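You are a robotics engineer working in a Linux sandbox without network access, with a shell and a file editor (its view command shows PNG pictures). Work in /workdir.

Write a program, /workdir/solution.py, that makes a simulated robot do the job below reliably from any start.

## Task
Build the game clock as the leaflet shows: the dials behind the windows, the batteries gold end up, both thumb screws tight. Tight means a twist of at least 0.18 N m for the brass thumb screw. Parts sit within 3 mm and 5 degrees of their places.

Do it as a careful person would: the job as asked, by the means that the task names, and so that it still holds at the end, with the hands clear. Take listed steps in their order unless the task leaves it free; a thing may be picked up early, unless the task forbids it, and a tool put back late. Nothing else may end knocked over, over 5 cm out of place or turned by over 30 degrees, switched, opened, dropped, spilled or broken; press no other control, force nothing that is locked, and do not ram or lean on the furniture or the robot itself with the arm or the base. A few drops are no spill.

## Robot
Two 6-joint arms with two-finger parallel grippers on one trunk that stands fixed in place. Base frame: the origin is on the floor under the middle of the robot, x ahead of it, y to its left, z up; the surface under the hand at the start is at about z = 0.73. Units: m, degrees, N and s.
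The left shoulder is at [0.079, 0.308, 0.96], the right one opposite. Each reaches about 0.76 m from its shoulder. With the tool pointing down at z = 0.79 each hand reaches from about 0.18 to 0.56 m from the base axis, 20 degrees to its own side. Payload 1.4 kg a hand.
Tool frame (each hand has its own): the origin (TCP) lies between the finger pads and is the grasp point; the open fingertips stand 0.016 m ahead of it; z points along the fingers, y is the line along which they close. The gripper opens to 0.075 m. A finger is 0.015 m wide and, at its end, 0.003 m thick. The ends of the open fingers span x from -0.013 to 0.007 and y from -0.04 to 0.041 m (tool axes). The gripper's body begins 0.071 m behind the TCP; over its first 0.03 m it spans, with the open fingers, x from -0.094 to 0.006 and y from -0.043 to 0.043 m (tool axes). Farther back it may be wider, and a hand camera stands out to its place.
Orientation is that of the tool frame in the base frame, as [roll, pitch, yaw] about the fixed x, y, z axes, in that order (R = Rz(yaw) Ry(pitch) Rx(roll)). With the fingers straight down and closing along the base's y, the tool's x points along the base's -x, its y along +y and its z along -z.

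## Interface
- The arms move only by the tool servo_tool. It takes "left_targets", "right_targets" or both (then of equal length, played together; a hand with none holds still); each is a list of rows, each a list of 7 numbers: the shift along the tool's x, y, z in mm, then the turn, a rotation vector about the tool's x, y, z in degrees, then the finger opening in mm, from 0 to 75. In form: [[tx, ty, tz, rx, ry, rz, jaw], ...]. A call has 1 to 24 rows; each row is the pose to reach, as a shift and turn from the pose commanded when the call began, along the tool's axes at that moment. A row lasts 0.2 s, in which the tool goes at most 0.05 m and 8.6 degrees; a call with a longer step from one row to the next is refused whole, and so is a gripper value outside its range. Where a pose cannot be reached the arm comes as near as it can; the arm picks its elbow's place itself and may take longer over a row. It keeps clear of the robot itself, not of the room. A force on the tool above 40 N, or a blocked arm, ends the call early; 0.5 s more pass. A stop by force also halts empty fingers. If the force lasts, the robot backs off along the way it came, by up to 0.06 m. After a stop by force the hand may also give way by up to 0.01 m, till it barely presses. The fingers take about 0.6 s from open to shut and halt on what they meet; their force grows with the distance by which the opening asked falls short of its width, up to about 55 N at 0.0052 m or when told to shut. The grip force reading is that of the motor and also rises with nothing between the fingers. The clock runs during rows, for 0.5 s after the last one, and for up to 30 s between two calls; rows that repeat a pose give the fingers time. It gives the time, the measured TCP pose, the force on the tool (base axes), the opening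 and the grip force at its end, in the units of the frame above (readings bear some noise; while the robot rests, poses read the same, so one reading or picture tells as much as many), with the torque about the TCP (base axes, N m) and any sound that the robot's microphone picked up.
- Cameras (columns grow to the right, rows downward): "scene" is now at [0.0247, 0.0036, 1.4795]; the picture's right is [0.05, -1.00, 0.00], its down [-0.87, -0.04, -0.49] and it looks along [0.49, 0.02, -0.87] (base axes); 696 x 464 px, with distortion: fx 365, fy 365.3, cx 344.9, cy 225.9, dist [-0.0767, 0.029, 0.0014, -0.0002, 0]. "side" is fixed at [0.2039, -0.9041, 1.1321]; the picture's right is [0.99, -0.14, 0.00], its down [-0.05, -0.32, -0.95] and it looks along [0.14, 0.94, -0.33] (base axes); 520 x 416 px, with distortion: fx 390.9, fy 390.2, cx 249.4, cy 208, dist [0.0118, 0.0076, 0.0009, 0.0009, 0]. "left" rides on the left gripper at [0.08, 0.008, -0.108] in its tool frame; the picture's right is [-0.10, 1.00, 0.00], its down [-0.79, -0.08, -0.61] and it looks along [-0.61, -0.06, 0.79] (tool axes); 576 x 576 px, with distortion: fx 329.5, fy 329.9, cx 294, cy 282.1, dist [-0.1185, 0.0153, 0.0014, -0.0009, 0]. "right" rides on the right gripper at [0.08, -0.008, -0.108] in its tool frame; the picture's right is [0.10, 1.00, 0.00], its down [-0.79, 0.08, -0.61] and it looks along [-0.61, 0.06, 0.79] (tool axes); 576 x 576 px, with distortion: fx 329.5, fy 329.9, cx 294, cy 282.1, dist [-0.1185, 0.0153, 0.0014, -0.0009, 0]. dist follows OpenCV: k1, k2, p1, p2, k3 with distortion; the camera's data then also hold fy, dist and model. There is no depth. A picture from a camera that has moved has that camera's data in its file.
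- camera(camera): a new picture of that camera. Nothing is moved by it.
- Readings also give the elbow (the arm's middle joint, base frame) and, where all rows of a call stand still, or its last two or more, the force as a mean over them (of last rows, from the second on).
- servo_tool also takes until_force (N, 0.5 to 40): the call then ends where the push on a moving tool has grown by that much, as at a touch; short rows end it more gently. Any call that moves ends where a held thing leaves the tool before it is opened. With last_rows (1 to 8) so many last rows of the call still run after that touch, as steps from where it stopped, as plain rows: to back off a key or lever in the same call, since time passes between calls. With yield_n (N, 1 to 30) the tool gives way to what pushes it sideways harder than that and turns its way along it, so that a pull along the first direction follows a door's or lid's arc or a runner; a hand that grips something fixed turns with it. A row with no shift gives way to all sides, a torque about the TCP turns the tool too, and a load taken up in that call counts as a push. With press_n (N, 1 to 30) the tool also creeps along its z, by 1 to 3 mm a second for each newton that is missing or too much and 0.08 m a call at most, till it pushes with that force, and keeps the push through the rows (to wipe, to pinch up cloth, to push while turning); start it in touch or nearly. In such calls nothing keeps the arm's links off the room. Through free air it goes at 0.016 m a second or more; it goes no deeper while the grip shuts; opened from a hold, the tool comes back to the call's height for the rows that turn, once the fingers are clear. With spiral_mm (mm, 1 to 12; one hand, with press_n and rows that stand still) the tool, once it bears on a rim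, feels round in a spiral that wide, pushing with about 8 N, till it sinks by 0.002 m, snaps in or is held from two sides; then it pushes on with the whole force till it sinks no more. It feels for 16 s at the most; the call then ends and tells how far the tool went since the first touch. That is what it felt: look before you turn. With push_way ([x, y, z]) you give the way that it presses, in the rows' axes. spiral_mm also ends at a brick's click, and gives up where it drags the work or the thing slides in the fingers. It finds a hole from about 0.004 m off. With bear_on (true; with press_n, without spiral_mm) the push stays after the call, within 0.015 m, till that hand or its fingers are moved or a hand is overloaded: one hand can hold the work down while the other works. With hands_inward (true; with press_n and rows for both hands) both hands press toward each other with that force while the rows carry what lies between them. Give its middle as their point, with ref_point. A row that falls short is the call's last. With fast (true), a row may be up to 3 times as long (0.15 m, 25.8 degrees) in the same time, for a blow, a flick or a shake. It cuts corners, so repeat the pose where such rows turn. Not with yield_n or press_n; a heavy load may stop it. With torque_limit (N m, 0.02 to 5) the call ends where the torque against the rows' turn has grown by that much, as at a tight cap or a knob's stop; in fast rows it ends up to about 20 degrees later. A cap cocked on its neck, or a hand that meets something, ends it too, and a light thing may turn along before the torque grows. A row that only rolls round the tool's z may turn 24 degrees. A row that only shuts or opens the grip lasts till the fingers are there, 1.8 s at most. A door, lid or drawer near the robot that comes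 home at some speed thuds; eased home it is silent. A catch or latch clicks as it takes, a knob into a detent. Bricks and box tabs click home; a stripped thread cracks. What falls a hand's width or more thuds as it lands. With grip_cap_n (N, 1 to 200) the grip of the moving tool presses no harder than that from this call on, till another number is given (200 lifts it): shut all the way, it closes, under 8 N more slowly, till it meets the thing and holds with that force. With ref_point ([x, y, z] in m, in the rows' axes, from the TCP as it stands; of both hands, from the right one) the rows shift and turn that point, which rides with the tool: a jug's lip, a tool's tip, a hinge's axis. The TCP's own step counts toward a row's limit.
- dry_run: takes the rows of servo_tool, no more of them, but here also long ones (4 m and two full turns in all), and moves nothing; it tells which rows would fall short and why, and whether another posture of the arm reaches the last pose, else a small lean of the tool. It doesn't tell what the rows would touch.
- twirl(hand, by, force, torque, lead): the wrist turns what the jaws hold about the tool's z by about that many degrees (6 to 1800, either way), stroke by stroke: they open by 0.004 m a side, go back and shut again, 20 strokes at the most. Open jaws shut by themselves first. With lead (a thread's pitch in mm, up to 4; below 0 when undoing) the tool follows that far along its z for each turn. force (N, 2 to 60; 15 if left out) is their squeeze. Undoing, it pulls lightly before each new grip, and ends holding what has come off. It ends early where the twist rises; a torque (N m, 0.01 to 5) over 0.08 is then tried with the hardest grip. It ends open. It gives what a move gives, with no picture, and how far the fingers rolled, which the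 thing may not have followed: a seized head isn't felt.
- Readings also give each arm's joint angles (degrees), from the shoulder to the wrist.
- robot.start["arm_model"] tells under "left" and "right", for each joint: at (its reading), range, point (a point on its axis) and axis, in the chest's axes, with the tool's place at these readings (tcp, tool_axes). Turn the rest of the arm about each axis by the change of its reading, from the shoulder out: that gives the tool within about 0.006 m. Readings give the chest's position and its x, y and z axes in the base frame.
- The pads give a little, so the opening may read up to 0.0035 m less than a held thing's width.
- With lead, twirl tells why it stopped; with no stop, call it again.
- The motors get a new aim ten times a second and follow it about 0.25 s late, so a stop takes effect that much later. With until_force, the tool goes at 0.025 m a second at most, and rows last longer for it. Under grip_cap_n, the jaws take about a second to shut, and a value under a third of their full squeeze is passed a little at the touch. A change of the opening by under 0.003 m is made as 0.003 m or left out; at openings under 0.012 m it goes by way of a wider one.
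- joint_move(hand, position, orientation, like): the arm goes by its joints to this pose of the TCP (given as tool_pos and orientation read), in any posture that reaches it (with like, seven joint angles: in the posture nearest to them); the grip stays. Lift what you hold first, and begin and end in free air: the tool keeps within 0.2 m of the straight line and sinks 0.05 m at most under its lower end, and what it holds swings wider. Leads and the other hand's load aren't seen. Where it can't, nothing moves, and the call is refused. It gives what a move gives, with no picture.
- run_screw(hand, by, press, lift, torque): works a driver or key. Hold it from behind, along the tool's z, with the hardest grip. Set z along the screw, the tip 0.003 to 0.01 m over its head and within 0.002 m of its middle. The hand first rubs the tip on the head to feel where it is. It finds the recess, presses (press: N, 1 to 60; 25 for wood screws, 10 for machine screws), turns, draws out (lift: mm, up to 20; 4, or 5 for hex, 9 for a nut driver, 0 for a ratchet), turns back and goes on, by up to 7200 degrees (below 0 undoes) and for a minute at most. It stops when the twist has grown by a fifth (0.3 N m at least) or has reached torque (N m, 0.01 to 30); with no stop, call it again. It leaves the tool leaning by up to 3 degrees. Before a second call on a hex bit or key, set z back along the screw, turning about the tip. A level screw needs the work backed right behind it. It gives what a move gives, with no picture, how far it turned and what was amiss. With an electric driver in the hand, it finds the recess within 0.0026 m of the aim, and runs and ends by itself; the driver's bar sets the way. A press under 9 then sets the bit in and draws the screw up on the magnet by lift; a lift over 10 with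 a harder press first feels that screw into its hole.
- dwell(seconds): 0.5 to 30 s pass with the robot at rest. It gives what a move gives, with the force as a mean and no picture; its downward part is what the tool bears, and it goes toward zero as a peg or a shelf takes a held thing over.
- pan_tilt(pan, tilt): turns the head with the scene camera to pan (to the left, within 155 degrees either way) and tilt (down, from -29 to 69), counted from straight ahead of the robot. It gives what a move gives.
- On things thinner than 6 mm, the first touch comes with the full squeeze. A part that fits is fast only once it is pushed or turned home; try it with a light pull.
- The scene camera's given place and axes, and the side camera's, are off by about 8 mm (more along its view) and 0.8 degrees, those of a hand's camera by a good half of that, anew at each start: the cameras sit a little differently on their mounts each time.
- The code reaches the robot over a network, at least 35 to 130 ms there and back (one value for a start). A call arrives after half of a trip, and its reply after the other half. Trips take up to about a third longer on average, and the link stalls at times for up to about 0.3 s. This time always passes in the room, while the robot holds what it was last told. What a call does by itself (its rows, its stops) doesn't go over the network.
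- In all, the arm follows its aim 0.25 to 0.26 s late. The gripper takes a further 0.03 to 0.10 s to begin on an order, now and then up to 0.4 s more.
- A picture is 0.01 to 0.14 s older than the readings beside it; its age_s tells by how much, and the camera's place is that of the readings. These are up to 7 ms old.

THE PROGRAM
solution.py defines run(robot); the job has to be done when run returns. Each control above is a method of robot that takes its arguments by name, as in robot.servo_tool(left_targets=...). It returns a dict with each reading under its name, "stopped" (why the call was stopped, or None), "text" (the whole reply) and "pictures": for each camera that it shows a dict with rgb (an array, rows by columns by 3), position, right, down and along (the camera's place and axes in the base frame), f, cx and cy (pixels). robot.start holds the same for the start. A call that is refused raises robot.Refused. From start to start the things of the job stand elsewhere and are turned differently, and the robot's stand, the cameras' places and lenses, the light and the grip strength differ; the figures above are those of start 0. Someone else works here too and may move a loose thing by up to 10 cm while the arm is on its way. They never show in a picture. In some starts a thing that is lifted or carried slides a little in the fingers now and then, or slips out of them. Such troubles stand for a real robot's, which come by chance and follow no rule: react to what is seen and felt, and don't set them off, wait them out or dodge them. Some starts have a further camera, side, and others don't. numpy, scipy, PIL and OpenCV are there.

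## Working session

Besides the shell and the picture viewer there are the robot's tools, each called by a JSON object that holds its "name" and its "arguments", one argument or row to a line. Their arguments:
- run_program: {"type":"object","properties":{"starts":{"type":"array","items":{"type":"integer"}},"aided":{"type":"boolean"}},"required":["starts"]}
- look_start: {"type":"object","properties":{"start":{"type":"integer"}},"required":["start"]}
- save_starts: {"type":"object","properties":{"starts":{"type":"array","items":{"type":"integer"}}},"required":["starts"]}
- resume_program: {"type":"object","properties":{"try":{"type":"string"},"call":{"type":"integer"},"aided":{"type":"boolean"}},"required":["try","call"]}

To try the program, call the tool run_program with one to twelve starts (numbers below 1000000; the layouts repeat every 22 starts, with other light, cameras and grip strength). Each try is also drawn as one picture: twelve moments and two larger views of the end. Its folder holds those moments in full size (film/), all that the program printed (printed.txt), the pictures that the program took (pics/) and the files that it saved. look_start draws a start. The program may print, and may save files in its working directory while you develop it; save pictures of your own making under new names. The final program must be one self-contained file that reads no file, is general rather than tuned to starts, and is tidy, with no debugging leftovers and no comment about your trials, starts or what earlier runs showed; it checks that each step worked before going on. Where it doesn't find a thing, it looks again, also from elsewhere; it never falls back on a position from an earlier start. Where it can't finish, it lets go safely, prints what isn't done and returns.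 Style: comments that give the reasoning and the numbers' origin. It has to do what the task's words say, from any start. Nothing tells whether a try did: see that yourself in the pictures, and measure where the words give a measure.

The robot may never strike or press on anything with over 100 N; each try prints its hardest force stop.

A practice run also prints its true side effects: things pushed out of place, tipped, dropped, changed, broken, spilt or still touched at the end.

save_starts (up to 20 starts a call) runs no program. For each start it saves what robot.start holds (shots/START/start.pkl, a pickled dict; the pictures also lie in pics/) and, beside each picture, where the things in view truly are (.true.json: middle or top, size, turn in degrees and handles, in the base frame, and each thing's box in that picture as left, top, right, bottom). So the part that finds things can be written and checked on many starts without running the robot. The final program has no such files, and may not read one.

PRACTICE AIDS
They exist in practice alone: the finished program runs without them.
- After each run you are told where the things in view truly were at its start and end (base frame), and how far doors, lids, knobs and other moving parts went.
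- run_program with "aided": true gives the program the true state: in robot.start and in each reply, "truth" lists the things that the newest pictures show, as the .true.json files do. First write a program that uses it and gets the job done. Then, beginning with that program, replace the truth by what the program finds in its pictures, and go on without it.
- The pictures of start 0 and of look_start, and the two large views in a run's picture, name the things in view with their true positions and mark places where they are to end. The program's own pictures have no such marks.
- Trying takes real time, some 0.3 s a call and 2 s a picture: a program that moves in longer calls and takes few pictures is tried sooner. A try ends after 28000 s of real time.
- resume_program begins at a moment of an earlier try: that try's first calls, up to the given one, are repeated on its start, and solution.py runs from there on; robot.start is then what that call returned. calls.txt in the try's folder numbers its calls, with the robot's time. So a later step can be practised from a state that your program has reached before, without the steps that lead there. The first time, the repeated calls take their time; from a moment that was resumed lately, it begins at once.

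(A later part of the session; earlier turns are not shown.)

```bash
cd /workdir; cat src/60_motion.py src/65_looking.py
```

```text
# ----------------------------------------------------------------------------- collisions

def shut_hand():
    """The hand as spheres (x, y, z, radius) in the tool frame, the fingers as points; and the
    side to which each moves when the hand opens."""
    points = []
    for z in np.array([16, 12, 8, 4, 0, -6, -12, -20, -28, -35, -46, -52, -62]) * MM:
        far, thick = finger(z)
        count = int((FINGER_NEAR - far) / (5 * MM if z > -0.015 else 10 * MM)) + 2
        points.append(grid(np.linspace(far, FINGER_NEAR, count), (-thick, -1e-6, 1e-6, thick), [z], [0]))
    # Body, motor, and the camera on its stalk; each a few mm larger than it is.
    body = grid(np.linspace(-82, -5, 5), np.linspace(-36, 36, 5), [-85], [17])
    rest = [(-44, 0, -110, 37), (-44, 0, -140, 37), (-44, 0, -166, 42), (-85, 0, -100, 17),
            (90, 0, -120, 25), (55, 0, -125, 18), (20, 0, -120, 20)]
    spheres = np.vstack(points + [body * MM, np.array(rest) * MM])
    return spheres[:, :3], spheres[:, 3], np.outer(np.sign(spheres[:, 1]) * (spheres[:, 3] == 0), Y)


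HAND, HAND_RADII, HAND_SIDES = shut_hand()


def hand_points(width):
    return HAND + np.multiply.outer(np.divide(width, 2), HAND_SIDES)


def arm_spheres(frames):
    """The motor that stands out from the wrist, then upper arm and forearm, as spheres:
    centres (..., n, 3) and radii."""
    joints = [F[..., :3, 3] for F in frames]
    share = np.linspace(0, 1, 6)[:, None]
    links = [joints[j][..., None, :] * (1 - share) + joints[j + 1][..., None, :] * share for j in (1, 2)]
    centres = np.concatenate([apply(frames[4], [(0.072, 0, 0)])] + links, -2)
    return centres, np.r_[0.042, np.tile(np.linspace(0.048, 0.056, 6), 2)]


def nearest(points, radii, scene, cap):
    """For each row of spheres (n, m, 3): its least distance from (shape, pose) pairs, up to cap."""
    least = np.full(len(points), cap)
    for shape, T in scene:
        rows, cols = np.nonzero(norm(points - apply(T, shape.middle)) < shape.radius + radii + cap)
        local = apply(inv(T), points[rows, cols])
        near = (np.abs(local - shape.middle) - (shape.high - shape.middle)).max(-1) < radii[cols] + cap
        np.minimum.at(least, rows[near], shape.distance(local[near]) - radii[cols[near]])
    return least


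# The slab that the arms stand on and their feet, as far out as dry_run finds the robot's body.
STAND = Shape([box("dark", (-300, 160), (-520, 520), (700, 905))]
              + both(lambda s: [rod("dark", 105, (905, 1000), (60, s * 300))]))


class Hand:
    """Moves one arm, and knows what is in its way."""
    # Friction holds each joint back by about this much; both ways are learnt as it moves.
    BAND = np.array([0.25, 0.8, 0.55, 0.5, 0.45, 0.35]) * DEG
    STIFFNESS = np.array([80, 80, 80, 30, 10, 10.0])  # N m / rad, from the sag under the case

    def __init__(self, robot, world, arm):
        self.robot, self.world, self.arm = robot, world, arm
        self.other = next(a for a in world.arms if a is not arm)
        self.lag = np.array([-self.BAND, self.BAND])
        self.jaw, self.load, self.home = arm.width, 0.0, arm.q.copy()
        self.span = 0.0  # the opening that was read when it gripped what it holds
        self.balks = 0  # how often that has failed to go into its seat since
        self.reply = robot.start
        self.sync()

    def held(self):
        return next(iter(self.world.children(self.arm)), None)

    def lost_hold(self):
        """The fingers have closed further, to under half: what they held is gone."""
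        return self.held() is not None and self.arm.width < self.span / 2

    # -- what is in the way

    def spheres(self, arm, q, width, carried=None):
        frames = arm.frames(q)
        load = apply(carried[1], carried[0].body) if carried else np.zeros((0, 3))
        centres, radii = arm_spheres(frames)
        points = apply(frames[-1], hand_points(width)), apply(frames[-1], load), centres
        return np.concatenate(points, -2), np.r_[HAND_RADII, np.zeros(len(load)), radii]

    def clearance(self, q, width=None, carried=None, scene=None, cap=0.03, alone=False):
        """The least distance from the surroundings, up to cap, at each of the postures q.

        carried: (shape, pose in the tool) of what the hand holds. scene: (shape, pose) pairs.
        alone: as if the other arm were parked.
        """
        world = self.world
        if scene is None:
            scene = world.obstacles()
        points, radii = self.spheres(self.arm, q, self.jaw if width is None else width, carried)
        height = points[..., 2] - TABLE - radii
        aside = np.maximum(world.ground.at(world.ground.free, points) - radii, height - 0.3)
        walls = world.ground.at(world.ground.room, points) - radii
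        # The fingertips may come as near to the table as a low part needs them to.
        least = np.minimum(np.min([height + 3 * MM * (radii == 0), aside, walls], (0, 2)),
                           nearest(points, radii, scene, cap))
        least = np.minimum(least, nearest(points[:, :-12:3], radii[:-12:3], [(STAND, np.eye(4))], cap))
        if carried:
            # A load stays above the table, in case it slips out.
            middle = apply(self.arm.tool(q) @ carried[1], carried[0].middle)
            least = np.minimum(least, np.maximum(world.ground.at(world.ground.inside, middle) / 2, 7 * MM))
        if not alone:
            theirs, sizes = self.spheres(self.other, self.other.q, self.other.width)
            # Every fifth point will do, with 15 mm to spare.
            a, b = (np.flatnonzero((r > 0) | (np.arange(len(r)) % 5 == 0)) for r in (radii, sizes))
            apart = norm(points[:, a, None] - theirs[b]) - radii[a, None] - sizes[b] - 0.015
            least = np.minimum(least, apart.min((1, 2)))
        return np.where(room(q) > 0, least, -1)

    def burden(self):
        thing = self.held()
        return thing and (thing.shape, thing.local)

    # -- moving

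    def take(self, reply):
        """Takes in the readings of a reply."""
        for arm in self.world.arms:
            before = arm.q
            arm.read(reply)
            self.world.moved(arm, norm(arm.q - before))
        self.reply = reply
        self.log("read", reply)  # DEV

    def command(self, q):
        """Commands a posture near by outright. Tells whether the robot took that.

        Rows count from the last command, which is never told; and the robot cuts a command
        short without a word where the arm is nearly stretched.
        """
        name, T = self.arm.name, chain(self.arm.base, q)[-1]
        angles = Rotation.from_matrix(T[:3, :3]).as_euler("xyz", degrees=True)
        try:
            self.take(self.robot.joint_move(hand=name, position=T[:3, 3].tolist(), orientation=angles.tolist(),
                                            like=list(self.reply[name + "_joint angles"])))
        except self.robot.Refused:
            say("  refused", __import__("sys").exc_info()[1])  # DEV
            return False
        self.aim = q
        return True

    def sync(self):
        """Commands the posture that is read or, close to the robot's body, one nearer to home."""
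        self.push = np.zeros(6)
        if not any(self.command(self.arm.q + share * (self.home - self.arm.q)) for share in (0, 0.05, 0.15, 0.4)):
            raise Trouble(f"the {self.arm.name} arm is stuck")

    def send(self, aims, **options):
        """Commands these joint angles in turn, a row each, as poses of the tool."""
        rows = [self.aim]
        for aim in aims:
            step = gap(*chain(self.arm.base, np.array([rows[-1], aim]))[-1])
            count = int(max(norm(step[:3]) / 0.04, norm(step[3:]) / (7.5 * DEG))) + 1
            rows += list(np.linspace(rows[-1], aim, count + 1)[1:])
        for first in range(0, len(rows) - 1, 24):
            part = np.array(rows[first:first + 25])
            poses = chain(self.arm.base, part)[-1]
            targets = np.c_[gap(poses[0], poses[1:]) / np.repeat((MM, DEG), 3),
                            np.full(len(part) - 1, min(self.jaw / MM, 75))]
            self.aim = part[-1]
            try:
                self.take(self.robot.servo_tool(**{self.arm.name + "_targets": targets.tolist()}, **options))
                reason = self.reply["stopped"] or "out of reach" * ("out of reach" in self.reply["text"])
            except self.robot.Refused as refusal:
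                reason = str(refusal)
            if reason:
                self.sync()
                raise Stopped(f"the {self.arm.name} arm was stopped: {reason}")

    def follow(self, path, free=True, **options):
        """Takes the motors along a path, aiming ahead by friction's lag and the load's sag.

        Returns how far the joints ended short. In free air the lags are corrected by that.
        """
        path, pushes, last = np.array(path), [], self.arm.q
        if room(path).min() < -DEG:
            raise Trouble(f"a move is out of the {self.arm.name} arm's reach")
        for q in path:
            self.push = np.clip(self.push + (q - last) / (0.1 * DEG), -1, 1)
            pushes.append(self.push)
            last = q
        frames = chain(self.arm.base, path)
        sag = levers(frames, frames[-1][:, :3, 3], -Z * self.load) / self.STIFFNESS
        lags = self.lag.mean(0) + np.array(pushes) * np.diff(self.lag, axis=0) / 2
        # The shoulder's friction grows with its load: by half of the usual for each 0.25 m.
        lags[:, 1] *= 0.3 + 0.6 * self.arm.lever(path)[:, 1]
        aims = path - sag + lags
        self.send(list(aims) + [aims[-1]], **options)
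        short = path[-1] - self.arm.q
        self.arm.side = np.where(np.abs(self.push) > 0.99, self.push, self.arm.side)
        if free:
            self.learn(short)
        self.log("follow", path[-1], self.aim, self.push, self.arm.q, self.load, free)  # DEV
        return short

    def learn(self, short, gain=0.35):
        self.lag += gain * np.clip(short, -DEG, DEG) * (np.outer((-1, 1), self.push) > 0.99)

    def grip(self, width):
        """Opens or shuts the fingers; the arm keeps its aim."""
        if abs(width - self.jaw) > 0.5 * MM:
            self.jaw = width
            self.send([self.aim] * 2)

    def straight(self, start, end, step=4 * MM):
        """Motor angles along a straight line of the tool, between two true poses."""
        way = gap(start, end)
        count = int(max(norm(way[:3]) / step, norm(way[3:]) / (step * 5))) + 1
        return self.arm.angles(start @ nudge(np.outer(np.arange(1, count + 1) / count, way)), self.arm.side)

    def glide(self, end, step=6 * MM, free=True):
        """Moves the tool straight to a true pose."""
        return self.follow(self.straight(self.arm.tool(), end, step), free)

    def raised(self, q, lift):
        """A posture with the hand about so much higher: straight up if possible, else by
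        leaning the upper arm back, which always is."""
        T = self.arm.tool(q)
        inward = unit((self.arm.base[:3, 3] - T[:3, 3]) * (1, 1, 0))
        for slant in (0, 0.5, 1):
            higher = self.arm.angles(shifted(T, lift * (Z + slant * inward)))
            if room(higher) > 2 * DEG:
                return higher
        return q - np.eye(6)[1] * lift / norm((T[:3, 3] - self.arm.base[:3, 3])[:2])

    def route(self, start, goal, carried):
        """Corner postures of a free way between two postures, or None.

        If it can, the way keeps 25 mm clear, except near its ends, where it may begin as tight
        as the ends themselves; and it passes above the tallest part (0.11 m), since someone
        may have moved one.
        """
        ends = self.clearance(np.array([start, goal]), carried=carried)
        tips = self.arm.tool(np.array([start, goal]))[:, :3, 3]
        known = {}

        def clear(a, b, floor, margin):
            q = np.linspace(a, b, int(np.abs(b - a).max() / (2.5 * DEG)) + 3)
            away = self.arm.tool(q)[:, None, :3, 3] - tips
            if ((away[..., 2] < 0.8 * norm(away[..., :2]) - 0.02).all(1) & (away[:, 0, 2] + tips[0, 2] < floor)).any():
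                return False
            if (key := a.tobytes() + b.tobytes()) not in known:
                known[key] = self.clearance(q, carried=carried)
            need = np.minimum((np.minimum(ends, 0.4 * margin) + 8 * margin * norm(away)).min(1), margin)
            return (known[key] > need - 2 * MM).all()

        lifts = (0, 0.04, 0.09, 0.14, 0.2)
        ups, downs = ([self.raised(q, lift) if lift else q for lift in lifts] for q in (start, goal))
        for rule in ((TABLE + 0.13, 0.025), (TABLE + 0.13, 0.012), (0, 0.012), (0, 0.006)):
            for i, j in sorted(np.ndindex(5, 5), key=lambda ij: sum(ij) + 0.1 * max(ij)):
                corners = [start, ups[i], downs[j], goal]
                if all(clear(*corners[k:k + 2], *rule) for k in (1, 0, 2)):
                    return corners[1 + (i == 0):3] + [goal] * (j > 0)
        return None

    def travel(self, goal):
        """Goes to a posture by a free way, easing into each corner."""
        if room(goal) < 0:
            raise Trouble(f"a place is out of the {self.arm.name} arm's reach")
        corners = self.route(self.arm.q, goal, self.burden())
        if corners is None:
            raise Trouble(f"the {self.arm.name} arm finds no free way")
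        path = [self.arm.q]
        for corner in corners:
            poses = self.arm.tool(np.linspace(path[-1], corner, 9))
            steps = gap(poses[:-1], poses[1:])
            pace = 0.6 if self.load > 3 else 1
            count = int(max(norm(steps[:, :3]).sum() / 0.03, norm(steps[:, 3:]).sum() / (6 * DEG)) / pace) + 3
            ease = np.interp(np.arange(1, count + 1), np.arange(count + 1), np.r_[0, np.cumsum(
                np.minimum(np.minimum(np.arange(1, count + 1), np.arange(count, 0, -1)), 3))])
            path += list(path[-1] + np.outer(ease / ease[-1], corner - path[-1]))
        self.follow(path[1:], free=False)
        before = self.arm.tool()  # DEV
        if not self.command(self.aim):
            self.sync()
        if norm(gap(before, self.arm.tool())[:3]) > 2 * MM: say("  anchor", gap(before, self.arm.tool()))  # DEV
        if np.abs(goal - self.arm.q).max() > 4 * DEG:
            self.sync()
            raise Trouble(f"the {self.arm.name} arm did not get where it was sent")

    def rise(self, lift):
        """Backs off upward, as the hand came."""
        self.follow(np.linspace(self.arm.q, self.raised(self.arm.q, lift), int(lift / 0.01) + 2)[1:], free=False)

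    def park(self):
        """Takes the arm out of the way: drawn in, high, and as far to its side as there is room.
        With a load it stays out over the table."""
        rests = np.array([(np.sign(self.arm.base[1, 3]) * aside, *bends, 0, 0) for aside in (45, 30, 15, 0)
                          for bends in [(0, 10, -25), (15, -5, -25)] * bool(self.held()) or [(-15, 5, -10)]]) * DEG
        rest = rests[np.argmax(np.minimum(self.clearance(rests, carried=self.burden(), alone=True), 0.028))]
        if np.abs(self.arm.q - rest).max() > 5 * DEG:
            self.travel(rest)

    def look(self):
        picture = self.robot.camera(camera=self.arm.name)["pictures"][self.arm.name]
        self.log("look", picture)  # DEV
        return self.world.digest(self.arm, picture)

    def log(self, *a):  # DEV
        pass  # DEV
# -------------------------------------------------------------------------------- looking

class Scout:
    """Chooses where to look from, out of a pool of postures whose camera faces downward."""

    def __init__(self, world, hands):
        self.world, self.hands, self.pool = world, hands, {}
        for hand in hands:
            # Swing, shoulder, elbow, the hand's pitch, its lean and its roll.
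            q = world.rng.uniform((-100, -25, -65, -70, -50, -112), (100, 85, 60, 30, 50, 112), (20000, 6)) * DEG
            q[:, 3] -= q[:, 1] + q[:, 2]
            T = hand.arm.tool(q)
            x, y, z = T[:, :3, 3].T
            self.pool[hand] = q[(room(q) > 10 * DEG) & (x > 0.15) & (z > TABLE + 0.06) & (z < TABLE + 0.42) &
                                (np.hypot(x - hand.arm.base[0, 3], y - hand.arm.base[1, 3]) > 0.18) &
                                ((T @ hand.arm.eye())[:, 2, 2] < -0.3)]
        ground = world.ground
        cells = ground.points.reshape(*ground.SIZE, 3)[::3, ::3]
        self.spots = cells[(ground.reach[::3, ::3] < 0.85) & (cells[..., 0] > 0.1)] + 0.015 * Z
        self.covered = np.zeros(len(self.spots))

    def postures(self, hand):
        """Those of the pool that keep wrist and camera off the walls."""
        ground, q = self.world.ground, self.pool[hand]
        frames = hand.arm.frames(q)
        points = np.stack([frames[3], frames[-1], frames[-1] @ hand.arm.eye()])[..., :3, 3]
        return q[ground.at(ground.room, points).min(0) > 0.08]

    def quality(self, hand, q, points, scene=None):
        """How well points show from postures: 1 from 0.3 m straight above, 0 if not at all."""
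        arm = hand.arm
        cameras = arm.tool(q) @ arm.eye()
        seen = apply(inv(cameras), points)
        shows = ~lookup(cv2.dilate(arm.mask(hand.jaw, 15).astype(np.uint8), np.ones((41, 41))) > 0,
                        arm.lens.project(seen))
        for camera, rays, clear in zip(cameras, seen, shows) if scene else ():
            rays = rays[clear]
            depth = cast([(shape, inv(camera) @ T) for shape, T in scene], rays / rays[:, 2:])[0]
            clear[clear] = depth > rays[:, 2]
        distance = norm(seen)
        steep = np.clip((cameras[:, None, 2, 3] - points[:, 2]) / distance * 1.4, 0, 1)
        return shows * steep * 0.3 / np.maximum(distance, 0.15)

    def go(self, hand, q, scores, floor, clearance=0.025):
        """Takes a hand to the best of these postures that it can get to. Returns that one."""
        order = np.argsort(-scores)[:40]
        order = order[scores[order] > 0]
        if not len(order):
            return None
        low = hand.spheres(hand.arm, q[order], hand.jaw)
        fine = (low[0][..., 2] - low[1]).min(1) > TABLE + floor
        fine &= hand.clearance(q[order], carried=hand.burden()) > clearance
        for i in order[fine][:4]:
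            if hand.route(hand.arm.q, q[i], hand.burden()):
                hand.travel(q[i])
                return q[i]
        return None

    def forget(self, point, radius):
        """Takes the table round a point as not yet seen."""
        self.covered[norm((self.spots - point)[:, :2]) < radius] = 0

    def sweep(self, hand, worth=1.0):
        """Takes the picture that shows the most of the table not yet seen. Returns its gain."""
        world, ground = self.world, self.world.ground
        beyond = (ground.at(ground.inside, self.spots) < 0) * ground.at(ground.strange, self.spots)
        # Where no table shows and no part is known, there is something to be made out.
        riddle = (ground.at(ground.apart, self.spots) < 0.01) & (ground.at(ground.inside, self.spots) > 0.02) & \
            (ground.at(ground.reach, self.spots) < 0.72)
        want = worth * (0.25 ** (self.covered + beyond) + 2 * riddle * 0.6 ** self.covered)
        q = world.rng.permutation(self.postures(hand))[:1000]
        # Until all is known, the hand stays well above the tallest part.
        q = q[hand.arm.tool(q)[:, 2, 3] > TABLE + 0.19]
        effort = 1 + 0.1 * np.abs(q - hand.arm.q).max(1)
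        q = q[np.argsort(-(np.minimum(self.quality(hand, q, self.spots), 1) ** 2 @ want) / effort)[:40]]
        tall = [(t.shape, t.pose()) for t in world.named("case", "movement")]
        gains = np.minimum(self.quality(hand, q, self.spots, tall), 1) ** 2
        if self.go(hand, q, gains @ want / (1 + 0.1 * np.abs(q - hand.arm.q).max(1)), 0.16) is None:
            return 0
        hand.look()
        gain = np.minimum(self.quality(hand, hand.arm.q[None], self.spots, tall)[0], 1) ** 2
        self.covered += gain
        return gain @ want

    def inspect(self, hand, thing, distance=0.2, rate=None):
        """Looks at a thing from near by, from another side than the last time if possible."""
        world, arm = self.world, hand.arm
        points = apply(thing.pose(), thing.shape.skin[::len(thing.shape.skin) // 25])
        q = self.postures(hand)
        way = (arm.tool(q) @ arm.eye())[:, :3, 3] - thing.middle()
        near = np.exp(-(np.log(norm(way) / (distance + 0.6 * thing.shape.radius)) / 0.45) ** 2)
        near *= rate(unit(way)) if rate else np.clip(
            angle_between(way, arm.camera()[:3, 3] - thing.middle()) / (35 * DEG), 0.3, 1) * unit(way)[:, 2].clip(0) ** 0.5
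        order = np.argsort(-np.nan_to_num(near) * (self.quality(hand, q, points[::4]) > 0).mean(1) ** 3)[:40]
        others = [(t.shape, t.pose()) for t in world.things if t is not thing and t.kind != "pane"]
        share = (self.quality(hand, q[order], points, others) > 0).mean(1)
        scores = near[order] * share ** 3 * (share > 0.5) / (1 + 0.1 * np.abs(q[order] - arm.q).max(1))
        if self.go(hand, q[order], scores, 0.03) is None:
            return False
        hand.look()
        return thing.seen == world.pictures
```

```bash
cd /workdir; cat src/80_handling.py; cat src/35_parts.py
```

```text
# ------------------------------------------------------------------------------- handling

# Weights in N, from how far the arm sags under them.
WEIGHTS = {"case": 7.0, "top": 1.0, "movement": 0.6, "pane": 0.5}


class Carry:
    """Carries out one Move: takes the thing up, and sets it down or into its seat."""

    def __init__(self, world, move, thing):
        self.world, self.move, self.thing, self.hand, self.arm = world, move, thing, move.hand, move.hand.arm

    def pads(self):
        return self.arm.tool() @ pose(p=PAD * Z)

    def shown(self, thing):
        return thing in self.world.things and thing.seen == self.world.pictures

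    def grip(self, rise=0.0):
        return shifted(like(self.thing.kind, self.thing.pose(), self.move.start) @ self.move.approach, rise * Z)

    def approach(self):
        """Comes down on the thing in stages. Each picture shows whether it is still there, and
        the nearer ones where it is to a fraction of a millimetre."""
        hand, thing = self.hand, self.thing
        hand.grip(self.move.opening)
        planned, sightings = self.grip(), []
        for stage in range(3):
            if stage == 0:
                high = hand.raised(self.arm.angles(self.grip(RISE)), 0.07)
                if hand.clearance(high[None])[0] < 0.01:
                    continue
                hand.travel(high)
            elif stage == 1:
                hand.travel(self.arm.angles(self.grip(RISE)))
            else:
                hand.glide(self.grip(0.012))
            belief, blocked = thing.belief, stage == 2 and self.arm.tool()[2, 3] > self.grip(0.018)[2, 3]
            hand.look()
            if blocked:
                raise Trouble(f"something is in the way above the {thing.kind}", thing)
            # The pane hardly shows edge on, but its holder does.
            sightings.append(stage > 0 and (self.shown(thing) or self.shown(thing.parent)))
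            change = gap(planned, self.grip())
            say("  look", stage, self.shown(thing), thing.hidden, change)  # DEV
            if thing not in self.world.things or thing.belief < belief:
                raise Trouble(f"the {thing.kind} is not where it was", thing)
            if norm(change[:3]) > 8 * MM or norm(change[3:]) > 8 * DEG:
                raise Trouble(f"the {thing.kind} lies otherwise than it seemed")
        if not any(sightings):
            raise Trouble(f"the {thing.kind} can't be made out from above it", thing)

    def pick(self):
        world, hand, thing, move = self.world, self.hand, self.thing, self.move
        self.approach()
        # The joints stick, so the hand lands a millimetre or two off; by much more if it meets
        # something. Across the fingers there is the most room for that.
        bias = np.zeros(6)
        for tolerance in (1.8 * MM, 2.2 * MM, 2.6 * MM, 3.2 * MM):
            hand.glide(self.grip() @ nudge(bias), 3 * MM, free=False)
            miss = gap(self.grip(), self.arm.tool())
            say("  miss", miss)  # DEV
            if norm(miss[:3] * (1, 0.6, 1)) < tolerance:
                break
            hand.glide(self.grip(0.012))
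            bias[:3] -= 0.6 * np.clip(miss[:3], -3 * MM, 3 * MM)
        else:
            raise Trouble(f"the hand does not get down to the {thing.kind}", thing)
        hand.grip(0)
        say("  width %.1f of %.1f, %.0f N" % (self.arm.width / MM, move.width / MM, hand.reply[self.arm.name + "_grip_force"]))  # DEV
        # The pads give by up to 3.5 mm.
        if not max(move.width - 4 * MM, move.width / 3) < self.arm.width < move.width + 2.5 * MM:
            hand.grip(move.opening)
            world.unsettle(thing, spread((3, 3, 0.1), (0.1, 0.1, 5)))
            raise Trouble(f"the fingers did not close on the {thing.kind} as they should", thing)
        # The pads centre the thing and turn it flat to them; along them it stays as it was.
        pads, ideal = self.pads(), self.arm.tool() @ inv(move.tool)
        stood = like(thing.kind, thing.pose(), move.start)
        off = gap(pads, stood @ move.approach @ inv(move.tool) @ inv(ideal) @ pads) * (1, 0, 1, 0, 1, 0)
        held = pads @ nudge(off) @ inv(pads) @ ideal
        if thing.kind == "pane":
            world.sought.discard("pane")
            world.reset(thing.parent, held @ inv(stood) @ thing.parent.pose(), spread((3, 3, 0.2), (0.2, 0.2, 3)))
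        world.reset(thing, held, spread((1, 0.3, 1), (0.7, 1.5, 0.7)), self.arm, pads)
        thing.play = world.doubt(thing, spread((3, 0.1, 3), (0.3, 7, 0.3)), pads)
        hand.span, hand.balks = self.arm.width, 0
        self.weigh(sum(WEIGHTS.get(t.kind, 0.2) for t in [thing] + world.children(thing)))
        hand.glide(shifted(self.arm.tool(), RISE * Z), 4 * MM)
        self.check_hold()

    def weigh(self, load):
        """The links bend unseen under a load, by about 0.4 degrees under the case."""
        self.world.moved(self.arm, abs(load - self.hand.load) * 8 * DEG)
        self.hand.load = load

    def check_hold(self):
        """Looks at the thing in the fingers, where it may have slid. Tells whether it showed."""
        if self.hand.lost_hold():
            raise Trouble(f"the {self.thing.kind} slipped out of the fingers")
        self.world.unsettle(self.thing, spread((0.4, 0.03, 0.4), (0.05, 0.5, 0.05)), self.pads())
        before = self.thing.local  # DEV
        self.hand.look()
        say("  hold", self.shown(self.thing), self.thing.hidden, "case", self.shown(self.world.case), gap(before, self.thing.local))  # DEV
        return self.shown(self.thing)

    def aim(self, T):
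        """The tool's pose that brings the thing to pose T."""
        return T @ inv(like(self.thing.kind, self.thing.local, inv(self.move.tool)))

    def let_go(self, parent, rise):
        hand = self.hand
        self.weigh(0)
        self.world.attach(self.thing, parent)
        hand.grip(self.move.width + NARROW)
        # A finger that lies under the thing has to be drawn out lengthwise.
        tool = self.arm.tool()
        away = shifted(tool, rise * (Z if workable(tool) else -tool[:3, 2]))
        try:
            hand.glide(away, 4 * MM, free=False)
        except Stopped:
            # The robot also stops where a finger that still brushed the thing comes off it.
            hand.glide(away, 4 * MM, free=False)

    def put(self):
        """Sets the thing down on the table, and opens only when the table bears it."""
        world, hand, thing, goal = self.world, self.hand, self.thing, self.move.goal
        hand.travel(self.arm.angles(self.aim(shifted(goal, RISE * Z))))
        self.check_hold()
        others = world.obstacles()
        if nearest(apply(goal, thing.shape.body)[None], np.zeros(len(thing.shape.body)), others, 0.01)[0] < 2 * MM:
            raise Trouble(f"the place for the {thing.kind} is no longer free")
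        hand.glide(self.aim(shifted(goal, 0.01 * Z)))
        hand.glide(self.aim(shifted(goal, -3 * MM * Z)), 2 * MM, free=False)
        if hand.load > 1:
            self.weigh(0)
            hand.glide(self.aim(shifted(goal, -3 * MM * Z)), free=False)
        say("  down", gap(self.aim(goal), self.arm.tool()))  # DEV
        if thing.pose()[2, 3] > goal[2, 3] + 7 * MM:
            raise Trouble(f"something is under the {thing.kind}")
        self.let_go(None, RISE)
        world.reset(thing, goal, spread((3, 3, 0.2), (0.3, 0.3, 4)))
        thing.failures.clear()
        if not workable(self.arm.tool()):
            world.forget(thing)
        hand.look()
        say("  put", self.shown(thing), gap(goal, thing.pose()))  # DEV

    def insert(self, seat):
        """Puts the thing into its seat, and lets go once it is in."""
        world, hand, thing, case = self.world, self.hand, self.thing, self.world.case
        local, drop = seat.poses[self.move.end], seat.drop[self.move.end, self.move.grip]

        def aim(height, aside=np.zeros(3)):
            return self.aim(case.pose() @ shifted(local @ pose(about(Z, aside[2])), (*aside[:2], height)))

        found, planned = case.seen >= world.pictures - 1, aim(0)
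        for stage in range(2):
            if stage:
                hand.glide(aim(seat.mouth + 5 * MM))
            else:
                hand.travel(self.arm.angles(aim(seat.over + 8 * MM * (seat.kind != "pane"))))
            belief = case.belief
            self.check_hold()
            found = self.shown(case) or not stage and self.peek(aim(seat.over + 0.015)) or found
            # A poor fit in plain view is a warning; if it comes back, it is the light's doing.
            misfits = stage and not self.shown(case) and not case.hidden and len(seat.failures) < 2
            if case.belief < belief or misfits or stage and not found:
                raise Trouble("the case is not where it was", case)
            change = gap(planned, aim(0))
            if norm(change[:3]) > 15 * MM or norm(change[3:]) > 8 * DEG:
                raise Trouble(f"the case has moved, or the {thing.kind} in the fingers")
            if not stage and norm(seat.misfit(case, thing)[:2]) > 3 * MM:
                hand.travel(self.arm.angles(aim(seat.over)))
        if not (self.peck(seat, aim, drop) and self.check_depth(seat)):
            height = seat.misfit(case, thing)[2]
            hand.glide(shifted(self.arm.tool(), max(seat.over - height, 0.01) * Z), free=False)
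            raise Trouble(f"the {thing.kind} does not go in", case)
        self.let_go(case, seat.over - drop)
        seat.fill(world, thing)

    def check_depth(self, seat):
        """The hand also gets down if the thing slides up in it, or goes down beside the case."""
        self.check_hold()
        off = seat.misfit(self.world.case, self.thing)
        say("  depth", off)  # DEV
        return norm(off[:2]) < 5.5 * MM and off[2] < seat.inside + 2 * MM

    def peek(self, hover):
        """Looks past a thing that hides the case, from one side or the other. Tells if it showed."""
        case = self.world.case
        asides = self.arm.angles(shifted(hover, np.outer((0.07, -0.07, 0.11, -0.11), case.pose()[:3, 1])))
        for q in asides[room(asides) > 6 * DEG][:3]:
            if self.hand.route(self.arm.q, q, self.hand.burden()):
                self.hand.travel(q)
                self.check_hold()
                if self.shown(case):
                    return True
        return False

    def peck(self, seat, aim, drop):
        """Works the thing down to the height at which it may be let go. Tells if it got there.

        Each stroke aims 8 mm past where the thing was held up, which presses with about 3 N.
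        If it does not get on, it is lifted and tried again: where it landed tells how to aim
        better, and after a few tries the aim wanders outward, in case the pictures misled.
        """
        hand, level, stalls, bias = self.hand, seat.mouth, 0, np.zeros(3)
        way, reach = [], 8 * MM
        for count in range(40):
            wander = max(stalls - 3, 0) ** 0.5 * np.array(
                [0.5 * MM * np.cos(2.4 * stalls), 0.5 * MM * np.sin(2.4 * stalls), 0.15 * DEG * np.sin(stalls)])
            start = aim(level + 4 * MM, wander + bias) if stalls else self.arm.tool()
            way.append(hand.straight(start, aim(max(level - reach, drop - 3 * MM), wander + bias), 2.5 * MM))
            hand.follow(np.vstack(way), free=False)
            now = seat.misfit(self.world.case, self.thing)
            say("  peck", count, "mouth %.1f drop %.1f" % (seat.mouth / MM, drop / MM), now)  # DEV
            if hand.lost_hold():
                break
            if now[2] < drop + 1.5 * MM or stalls >= 2 and now[2] < seat.inside:
                return True
            if now[2] < level - 3.5 * MM:
                # It has gone in, so this is where the opening is.
                way, reach, level, stalls = [], 16 * MM, now[2], 0
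                bias[:2] += wander[:2]
                continue
            bias[:2] -= 0.4 * np.clip(now[:2] - wander[:2], -3 * MM, 3 * MM)
            self.world.unsettle(self.world.case, spread((0.3, 0.3, 0), (0, 0, 0.15)))
            if stalls % 4 == 1:
                self.check_hold()
            way, reach, level, stalls = [], 8 * MM, seat.misfit(self.world.case, self.thing)[2], stalls + 1
            way.append(hand.straight(self.arm.tool(), shifted(self.arm.tool(), 5 * MM * Z)))
        return False


class Twirl:
    """Runs a thumb screw down with the fingers, stroke by stroke, and tightens it."""
    PITCH, TRAVEL = 1.0 * MM, 6.3 * MM  # from where it stands on its thread, to the top's face
    NEEDED, AIM = 0.18, 0.25  # N m; the readings scatter by 0.04

    def __init__(self, world, seat, hand, tool, poses):
        self.world, self.seat, self.screw, self.hand, self.arm = world, seat, seat.thing, hand, hand.arm
        # 2 mm deeper than a pinch, so that the pads cover the whole rim.
        self.tool, self.first, self.span = shifted(tool, -2 * MM * Z), poses[0, :3, :3], (len(poses) - 1) * 15 * DEG
        self.opening = 23.6 * MM + STROKE_GAP
        self.hold = np.eye(4)  # where the fingers took hold, against where they should have
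        self.idle = [0.07]  # torques read while the screw ran freely: mostly the wrist's own friction

    def aim(self, angle, rise=0.0):
        """The tool's pose so far into a stroke. The screw turns clockwise, seen from above."""
        foot = (*self.seat.local[:2, 3], self.screw.local[2, 3] + rise)
        return self.world.case.pose() @ pose(about(Z, -np.asarray(angle)) @ self.first, foot) @ self.tool

    def roll(self, start, end, **options):
        """Rolls about the screw: shut, as the fingers took hold, and 1 mm down; open, as is best."""
        angles = np.linspace(start, end, int(abs(end - start) / (7.2 * DEG)) + 2)[1:]
        tools = self.aim(angles) if self.hand.jaw else self.aim(angles, -MM) @ self.hold
        self.hand.follow(self.arm.angles(tools), free=len(angles) > 3, **options)
        return self.hand.reply[self.arm.name + "_ft_torque"][2]

    def look(self):
        """The wrist has to circle the screw, which may drag the case along by some millimetres."""
        world, case = self.world, self.world.case
        before, belief = case.pose(), case.belief
        world.unsettle(case, spread((1.5, 1.5, 0), (0, 0, 0.8)))
        world.unsettle(self.screw, spread((0, 0, 0.3), 0))
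        self.hand.look()
        say("  screw", self.screw.seen == world.pictures, case.seen == world.pictures, self.seat.misfit(case, self.screw), gap(before, case.pose())[[0, 1, 5]].round(4) * 1000, gap(self.aim(0), self.arm.tool()))  # DEV
        if case.belief < belief or norm(gap(before, case.pose())[:3]) > 0.015:
            raise Trouble("the case is not where it was", case)

    def take_hold(self):
        if norm(gap(self.aim(0), self.arm.tool())[:3]) > 3 * MM:
            self.hand.glide(self.aim(0), 3 * MM, free=False)
        self.hand.grip(0)
        if self.arm.width < 19 * MM:
            raise Trouble("the fingers missed a screw's head", self.screw)
        self.hold, self.screw.belief = inv(self.aim(0)) @ self.arm.tool(), 4

    def firm_up(self):
        """Turns on in steps of 3 degrees, reading the twist. Returns what it surely reached."""
        twists = [0, 0]
        for angle in np.arange(3 * DEG, min(self.span, 45 * DEG), 3 * DEG):
            twists.append(self.roll(angle - 3 * DEG, angle) - np.median(self.idle))
            if min(twists[-2:]) > self.AIM:
                break
        say("  twists", np.round(twists, 2), np.median(self.idle))  # DEV
        return np.minimum(twists[1:], twists[:-1]).max(), angle

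    def run(self):
        hand, seat, screw = self.hand, self.seat, self.screw
        hand.grip(self.opening)
        hand.travel(self.arm.angles(self.aim(0, 0.025)))
        self.look()
        hand.glide(self.aim(0, 0.012))
        self.look()
        lowest, turned, firm = seat.local[2, 3] - self.TRAVEL, 0, 0
        # Half as many turns again as it takes.
        while turned < 1.5 * 2 * np.pi * self.TRAVEL / self.PITCH and firm < 4:
            self.take_hold()
            if firm:
                twist, angle = self.firm_up()
                seat.twist = max(seat.twist, twist)
                firm = 4 if twist > self.AIM else firm + 1 if twist > 0.1 else 0
            else:
                try:
                    torque, angle = self.roll(0, self.span, torque_limit=0.2), self.span
                    firm = int(torque > np.median(self.idle) + 0.12)
                    self.idle += [torque] * (not firm)
                except Stopped:
                    firm, angle = 1, norm(gap(self.aim(0), self.arm.tool())[3:])
            screw.local[2, 3] = max(screw.local[2, 3] - self.PITCH * angle / (2 * np.pi), lowest)
            hand.grip(self.opening)
            turned += angle
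            if firm < 4:
                self.roll(angle, 0)
                self.look()
        say("  turned %.0f" % (turned / DEG))  # DEV
        hand.glide(shifted(self.arm.tool(), 0.025 * Z), 4 * MM, free=False)
        self.look()
        if seat.twist < self.NEEDED:
            raise Trouble("a screw does not get tight", screw)
# ---------------------------------------------------------------------------------- parts
# Drawings in mm, measured in close pictures. Each part stands upright on z = 0, with x along
# it; windows and dials face -y.

def both(make):
    return make(-1) + make(1)


def plunger(colour):
    """The head's rims are rounded, so its outline shows a little smaller than it is."""
    return [rod(colour, 11.8, (27, 38.5)), rod("steel", 3.6, (0, 27))]


def windows():
    return both(lambda s: [rod("bezel", 30.5, (-37, -36), (s * 43, 48.2), 1),
                           disc("steel", 27.6, -37, (s * 43, 48.2), 1)])


def fittings(level):
    """Handle, bushes and screw holes on the top's face, which lies at this level. The brass
    shows its colour only from above; its sides mirror the wood."""
    return [box("steel", (-16.5, 16.5), (-6.5, 6.5), (level, level + 16.4)),
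            box("brass", (-16.5, 16.5), (-6.5, 6.5), (level + 16.4, level + 16.6))] + both(
        lambda s: [rod("steel", 8.1, (level, level + 8.1), (s * 43, 0)),
                   rod("brass", 8.1, (level + 8.1, level + 8.3), (s * 43, 0)),
                   disc("hole", 4, level + 8.3, (s * 43, 0)), disc("hole", 3.6, level, (s * 95, 0))])


DRAWINGS = {
    "case": [box("wood", (-82, 82), (-36, -30), (2, 104)), box("wood", (-82, 82), (30, 36), (2, 104)),
             box("dark", (-82, 82), (-30, 30), (2.5, 16)), box("dark", (-82, 82), (5.5, 30), (16, 74)),
             box("dark", (-10.4, 10.4), (-26, 5.5), (16, 74)), box("dark", (-6, 6), (-26, 30), (74, 92)),
             rod("steel", 1.7, (92, 102))] + windows()
    + both(lambda s: [box("wood", (s * 82, s * 108), (-36, 36), (2, 104)),
                      box("dark", (s * 75.6, s * 82), (-26, 5.5), (16, 74)),
                      box("dark", (-6, 6), (s * 7, s * 9.3), (92, 96.5)),
                      disc("brass", 5.7, 104, (s * 95, 0)), disc("hole", 2.7, 104.1, (s * 95, 0)),
                      disc("hole", 7.3, 74, (s * 43, 19.3))]),
    "closed case": [box("wood", (-108, 108), (-36, 36), (2, 110.4))] + windows() + fittings(110.4),
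    "pane": [box("glass", (-81, 81), (-1.5, 1.5), (0, 86))],
    "movement": [box("dark", (-32, 32), (-14.6, 14.8), (0, 64)),
                 box("white", (-32, 32), (-14.8, -14.6), (0, 64)), box("red", (-6.9, 6.9), (5, 14.8), (64, 76))],
    "battery": [rod("blue", 6.8, (0, 34.7)), rod("brass", 6.8, (34.7, 48.7)), rod("white", 2.6, (48.7, 50))],
    "rocker": [box("orange", (-55, 55), (-6.1, 6.1), (0, 8)), disc("hole", 2.2, 8), disc("hole", 2.2, 0)],
    "top": [box("wood", (-108, 108), (-36, 36), (6, 12.4))] + fittings(12.4)
    + both(lambda s: [box("wood", (s * 72, s * 80), (-28, 28), (0, 6))]),
    "black plunger": plunger("dark"),
    "white plunger": plunger("white"),
    "screw": [rod("brass", 11.8, (21, 31)), rod("brass", 6.7, (16, 21)), rod("thread", 2.4, (0, 16))],
    "holder": [box("pine", (-80, 80), (-25, 25), (0, 22))],
    "rocker rest": [box("pine", (-50, 50), (-20, 20), (0, 2))]
    + both(lambda s: [box("pine", (s * 36, s * 44), (-20, 20), (2, 12))]),
    "pane holder": [box("pine", (-95, 95), (-25, 25), (0, 20)),
                    box("slot", (-82, 82), (-2, 2), (19.9, 20.1), solid=False)],
}
SHAPES = {kind: Shape(pieces) for kind, pieces in DRAWINGS.items()}
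ROUND = ("battery", "black plunger", "white plunger", "screw")
HALF_TURN = pose(about(Z, np.pi))

# The colour by which each kind is first noticed, large and sure kinds before small ones.
SIGNS = {"wood": ("case", "closed case", "top"), "pine": ("pane holder", "holder", "rocker rest"),
         "red": ("movement",), "orange": ("rocker",), "blue": ("battery",), "brass": ("screw", "battery"),
         "white": ("white plunger",), "dark": ("black plunger",)}

# How things can lie: turned about their x and y by so many degrees. A screw or a plunger on
# its side leans on its head's rim and on its tip.
LIES = {"movement": ((0, 0), (90, 0), (-90, 0), (0, 90), (0, -90)),
        "battery": ((0, 0), (90, 0)), "rocker": ((0, 0), (90, 0)),
        "black plunger": ((0, 0), (74, 0), (180, 0)), "white plunger": ((0, 0), (74, 0), (180, 0)),
        "screw": ((66, 0), (90, 0), (180, 0))}


def alike(kind, T):
    """The poses in which a part at T is just the same."""
    if kind in ROUND:
        # Counted from the one whose y is level, the line along which a lying part is gripped.
        level = T @ pose(about(Z, np.arctan2(T[2, 1], T[2, 0]) * (abs(T[2, 2]) < 0.999)))
        return level @ pose(about(Z, np.arange(24) * 15 * DEG))
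    if kind == "rocker":
        over = pose(about(X, np.pi), 8 * MM * Z)
        return T @ np.array([np.eye(4), HALF_TURN, over, HALF_TURN @ over])
    return T @ np.array([np.eye(4), HALF_TURN][:1 + (kind in ("pane", "top"))])


def like(kind, T, wanted):
    """Of the poses that are like T, the one that is turned most nearly as the wanted one."""
    if kind in ROUND:
        return pose(swing(wanted[:3, 2], T[:3, 2]) @ wanted[:3, :3], T[:3, 3])
    poses = alike(kind, T)
    return poses[norm(gap(poses, wanted)[:, 3:]).argmin()]


def resting(kind, lie):
    """The pose of a part that lies so on z = 0, with its middle over the origin."""
    shape, R = SHAPES[kind], about(Y, lie[1] * DEG) @ about(X, lie[0] * DEG)
    lowest = (shape.body @ R[2]).min() if any(lie) else 0
    return pose(R, -(R @ shape.middle) * (1, 1, 0) - lowest * Z)


RESTING = {kind: [resting(kind, lie) for lie in LIES.get(kind, [(0, 0)])] for kind in SHAPES}

# The least and the most that a blob of such a colour covers (square mm).
SIZES = {"wood": (3000, 90000), "pine": (1200, 50000), "red": (40, 900), "orange": (300, 4000),
         "blue": (30, 1800), "brass": (120, 1600), "white": (180, 1800), "dark": (180, 1800)}
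```

```bash
cd /workdir/dev; cat ed.py | head -40; cat stray.py; cat dbg.py; cat rig.py; cat runner.py; cat mock.py
```

```text
import glob
def _f(f): return glob.glob('/workdir/src/'+f+'*')[0] if '/' not in f else f
def sub(f,a,b,n=1):
    f=_f(f)
    s=open(f).read(); assert s.count(a)>=1,(f,a); open(f,'w').write(s.replace(a,b,n))
def between(f,a,b,new):
    """replaces from a up to (not including) b; b=None: to the end"""
    f=_f(f)
    s=open(f).read(); i=s.index(a); j=s.index(b,i+1) if b else len(s); open(f,'w').write(s[:i]+new+s[j:])
"""stray.py run kind lo hi : replays looks with a kind astray, prints what is found"""
from vw import *
L=looks(sys.argv[1]);kind=sys.argv[2];os.environ['ASTRAY']=kind
for i in range(int(sys.argv[3]),min(len(L),int(sys.argv[4]))):
    S=[];World.note=lambda s,arm,view,k,f,tag:tag=='stray' and f and S.append('%.2f'%f.score);t0=time.time()
    w,a,v,p=redo(L[i],False)
    new=[t for t in w.things if t.kind==kind and t.belief==1 and t.seen==w.pictures]
    if S or new: print(i,' '.join(S),[(np.round(t.middle()*1000).tolist(),np.round(t.pose()[:3,2],2).tolist()) for t in new],'%.1fs'%(time.time()-t0))
from vw import *
ims=[]
for spec in sys.argv[1:]:
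    run,i,kind=spec.split(':');L=looks(run);os.environ['ASTRAY']=kind;keep={}
    b0=World.blobs
    def blobs(s,arm,labels,colour,height=.03):
        if height>.05: keep['l']=labels.copy()
        return b0(s,arm,labels,colour,height)
    World.blobs=blobs;t0=View.tumble
    def tum(s,*a):
        r=t0(s,*a);keep.setdefault('p',[]).extend(r);return r
    View.tumble=tum
    w,a,v,p=redo(L[int(i)],False);World.blobs=b0;View.tumble=t0
    pal=np.array([c[::-1] for c in PAINT.values()]+[(255,0,255)],np.uint8);im=pal[keep['l']]
    for T in keep.get('p',[]):
        for u in a.lens.project(apply(T,SHAPES[kind].body[::4])).astype(int): cv2.circle(im,u.tolist(),0,(0,255,0))
    ims+=[bright(p['rgb'],v.exposure)[:400],im[:400]]
save('a',tile(ims,4));
"""development wrapper: logs everything for replay, saves checkpoints for resume_program"""
import sys,pickle,time,cv2,numpy as np,traceback,glob,os
sys.path.insert(0,'/workdir/dev')
import sol
from sol import *
np.set_printoptions(precision=2,suppress=True,linewidth=200)
LOG=open('rec.pkl','wb')
def rec(*a): pickle.dump(a,LOG);LOG.flush()
def hlog(self,what,*a):
    if what=='read': rec('read',{k:v for k,v in a[0].items() if k!='pictures'})
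    elif what=='look':
        p=dict(a[0]);p['rgb']=cv2.imencode('.png',p['rgb'])[1];rec('look',self.arm.name,p,[x.side.copy() for x in self.world.arms],pickle.dumps((self.world.arms,self.world.things,self.world.P[:72+6*26,:72+6*26].astype(float),self.world.pictures,self.world.case,self.world.sought)))
    else: rec(what,self.arm.name,*a)
Hand.log=hlog
class Counted:
    def __init__(s,robot,n=0): s.robot,s.n,s.start,s.Refused=robot,n,robot.start,robot.Refused
    def __getattr__(s,k):
        def f(**kw):
            s.n+=1;return getattr(s.robot,k)(**kw)
        return f
def checkpoint(b,name):
    r=b.hands[0].robot
    for h in b.hands: h.robot=None;h.reply={k:v for k,v in h.reply.items() if k!='pictures'}
    pickle.dump((b,r.n),open('c%d.pkl'%r.n,'wb'));print('== %s | call %d look %d t %.0f cpu %.0f'%(name,r.n,b.world.pictures,b.active.reply['time_s'],time.process_time()))
    for h in b.hands: h.robot=r
Builder.mark=checkpoint
def restore(robot,path):
    b,n=pickle.load(open(path,'rb'));r=Counted(robot,n) if robot else None
    for h in b.hands: h.robot=r
    for t in b.world.things: t.shape=SHAPES[t.kind]
    if not hasattr(b,'placed'): b.placed=b.world.case is not None and b.site is None
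    old=b.seats;b.planner=Planner(b.world,b.hands);b.seats=b.planner.seats
    for s,o in zip(b.seats,old): s.thing,s.twist=o.thing,o.twist
    for h in b.hands: h.balks=getattr(h,'balks',0)
    return b
def begin(robot):
    rec('start',robot.start)
    return Builder(Counted(robot))
def inventory(b):
    for t in b.world.things:
        T=t.pose();print('  ',t.kind,t.belief,np.round(t.middle()*1000),'yaw %.0f tilt %.0f'%(np.arctan2(T[1,0],T[0,0])/DEG,angle_between(T[:3,2],Z)/DEG))
def quiet(f):
    def g(*a):
        out=sys.stdout;sys.stdout=open('log.txt','w',buffering=1)
        try: f(*a)
        except Exception: traceback.print_exc(file=sys.stdout);print('CRASH')
        sys.stdout=out;L=open('log.txt').read().splitlines();T={}
        for l in L:
            if l.startswith(('Trouble','Giving','The ','CRASH')): T[l[:90]]=T.get(l[:90],0)+1
        print(' | '.join('%dx %s'%(n,l.replace('Trouble: ','')) for l,n in T.items())[:600])
    return g
@quiet
def whole(robot):
    b=begin(robot);b.attempt(b.survey);inventory(b);b.build();b.finish();checkpoint(b,'end')
@quiet
def onward(robot,path):
    b=restore(robot,path);b.build();b.finish();checkpoint(b,'end')
import os; os.environ['OMP_NUM_THREADS']='1'; os.environ['OPENBLAS_NUM_THREADS']='1'
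import sys; sys.path.insert(0,'/workdir/dev')
from rig import *
def run(robot): whole(robot)
"""mock.py run [checkpoint] : plays the job from a checkpoint with an ideal arm and perfect sight"""
from rr import *
import re
def ideal():
    def send(self,aims,**o):
        self.calls=getattr(self,'calls',0)+1+len(aims)//24;self.reply['time_s']+=.2*len(aims)+.6
        self.aim=aims[-1]
    def follow(self,path,free=True,**o):
        path=np.array(path)
        if room(path).min() < -DEG: raise Trouble("a move is out of reach")
        send(self,list(path));self.arm.q=path[-1].copy();self.reply[self.arm.name+'_ft_torque']=[0,0,.5 if o.get('torque_limit') or len(path)==1 else 0]
        return np.zeros(6)
    def grip(self,w,**o):
        self.jaw=w;self.arm.width=w if w else getattr(self,'want',0)
    def look(self):
        w=self.world;w.pictures+=1
        for t in w.things: t.seen,t.hidden,t.belief=w.pictures,False,4
    Hand.send,Hand.follow,Hand.grip,Hand.look=send,follow,grip,look
    Hand.sync=lambda s:None;Hand.command=lambda s,q:True
    i0=Carry.__init__
    def init(s,w,m,t): i0(s,w,m,t);m.hand.want=m.width
    Carry.__init__=init
    t0=Twirl.__init__
    def tinit(s,*a): t0(s,*a);s.hand.want=.022
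    Twirl.__init__=tinit
    Builder.seek=lambda s,seats:not s.missing(seats)
    Builder.PATIENCE=5
def restore(path):
    b,n=pickle.load(open(path,'rb'))
    for t in b.world.things: t.shape=SHAPES[t.kind]
    if not hasattr(b,'placed'): b.placed=b.world.case is not None and b.site is None
    old=b.seats;b.planner=Planner(b.world,b.hands);b.seats=b.planner.seats
    for s,o in zip(b.seats,old): s.thing,s.twist=o.thing,o.twist
    for h in b.hands: h.balks=getattr(h,'balks',0)
    return b
def cp(run,n=None):
    d=glob.glob(f'/workdir/runs/{run}*')[0] if not os.path.isdir(f'/workdir/runs/{run}') else f'/workdir/runs/{run}'
    return d+'/c%d.pkl'%(n or min(int(re.findall(r'c(\d+).pkl',f)[0]) for f in glob.glob(d+'/c*.pkl')))
if __name__=='__main__':
    ideal();verbose='v' in sys.argv
    if not verbose:
        s0=sol.say;sol.say=lambda *a:None if str(a[0]).startswith('  ') else s0(*a)
    for r in [a for a in sys.argv[1:] if a!='v']:
        r,*n=r.split(':');b=restore(cp(r,*map(int,n)));t=time.time();print('#####',r,compare(b.world,int(r.split('start')[1]),False))
        for x in b.world.things: x.belief=max(x.belief,2)
        if not n: b.site,b.placed=None,False
        b.build();b.finish();print('cpu %.0f'%(time.time()-t))
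```

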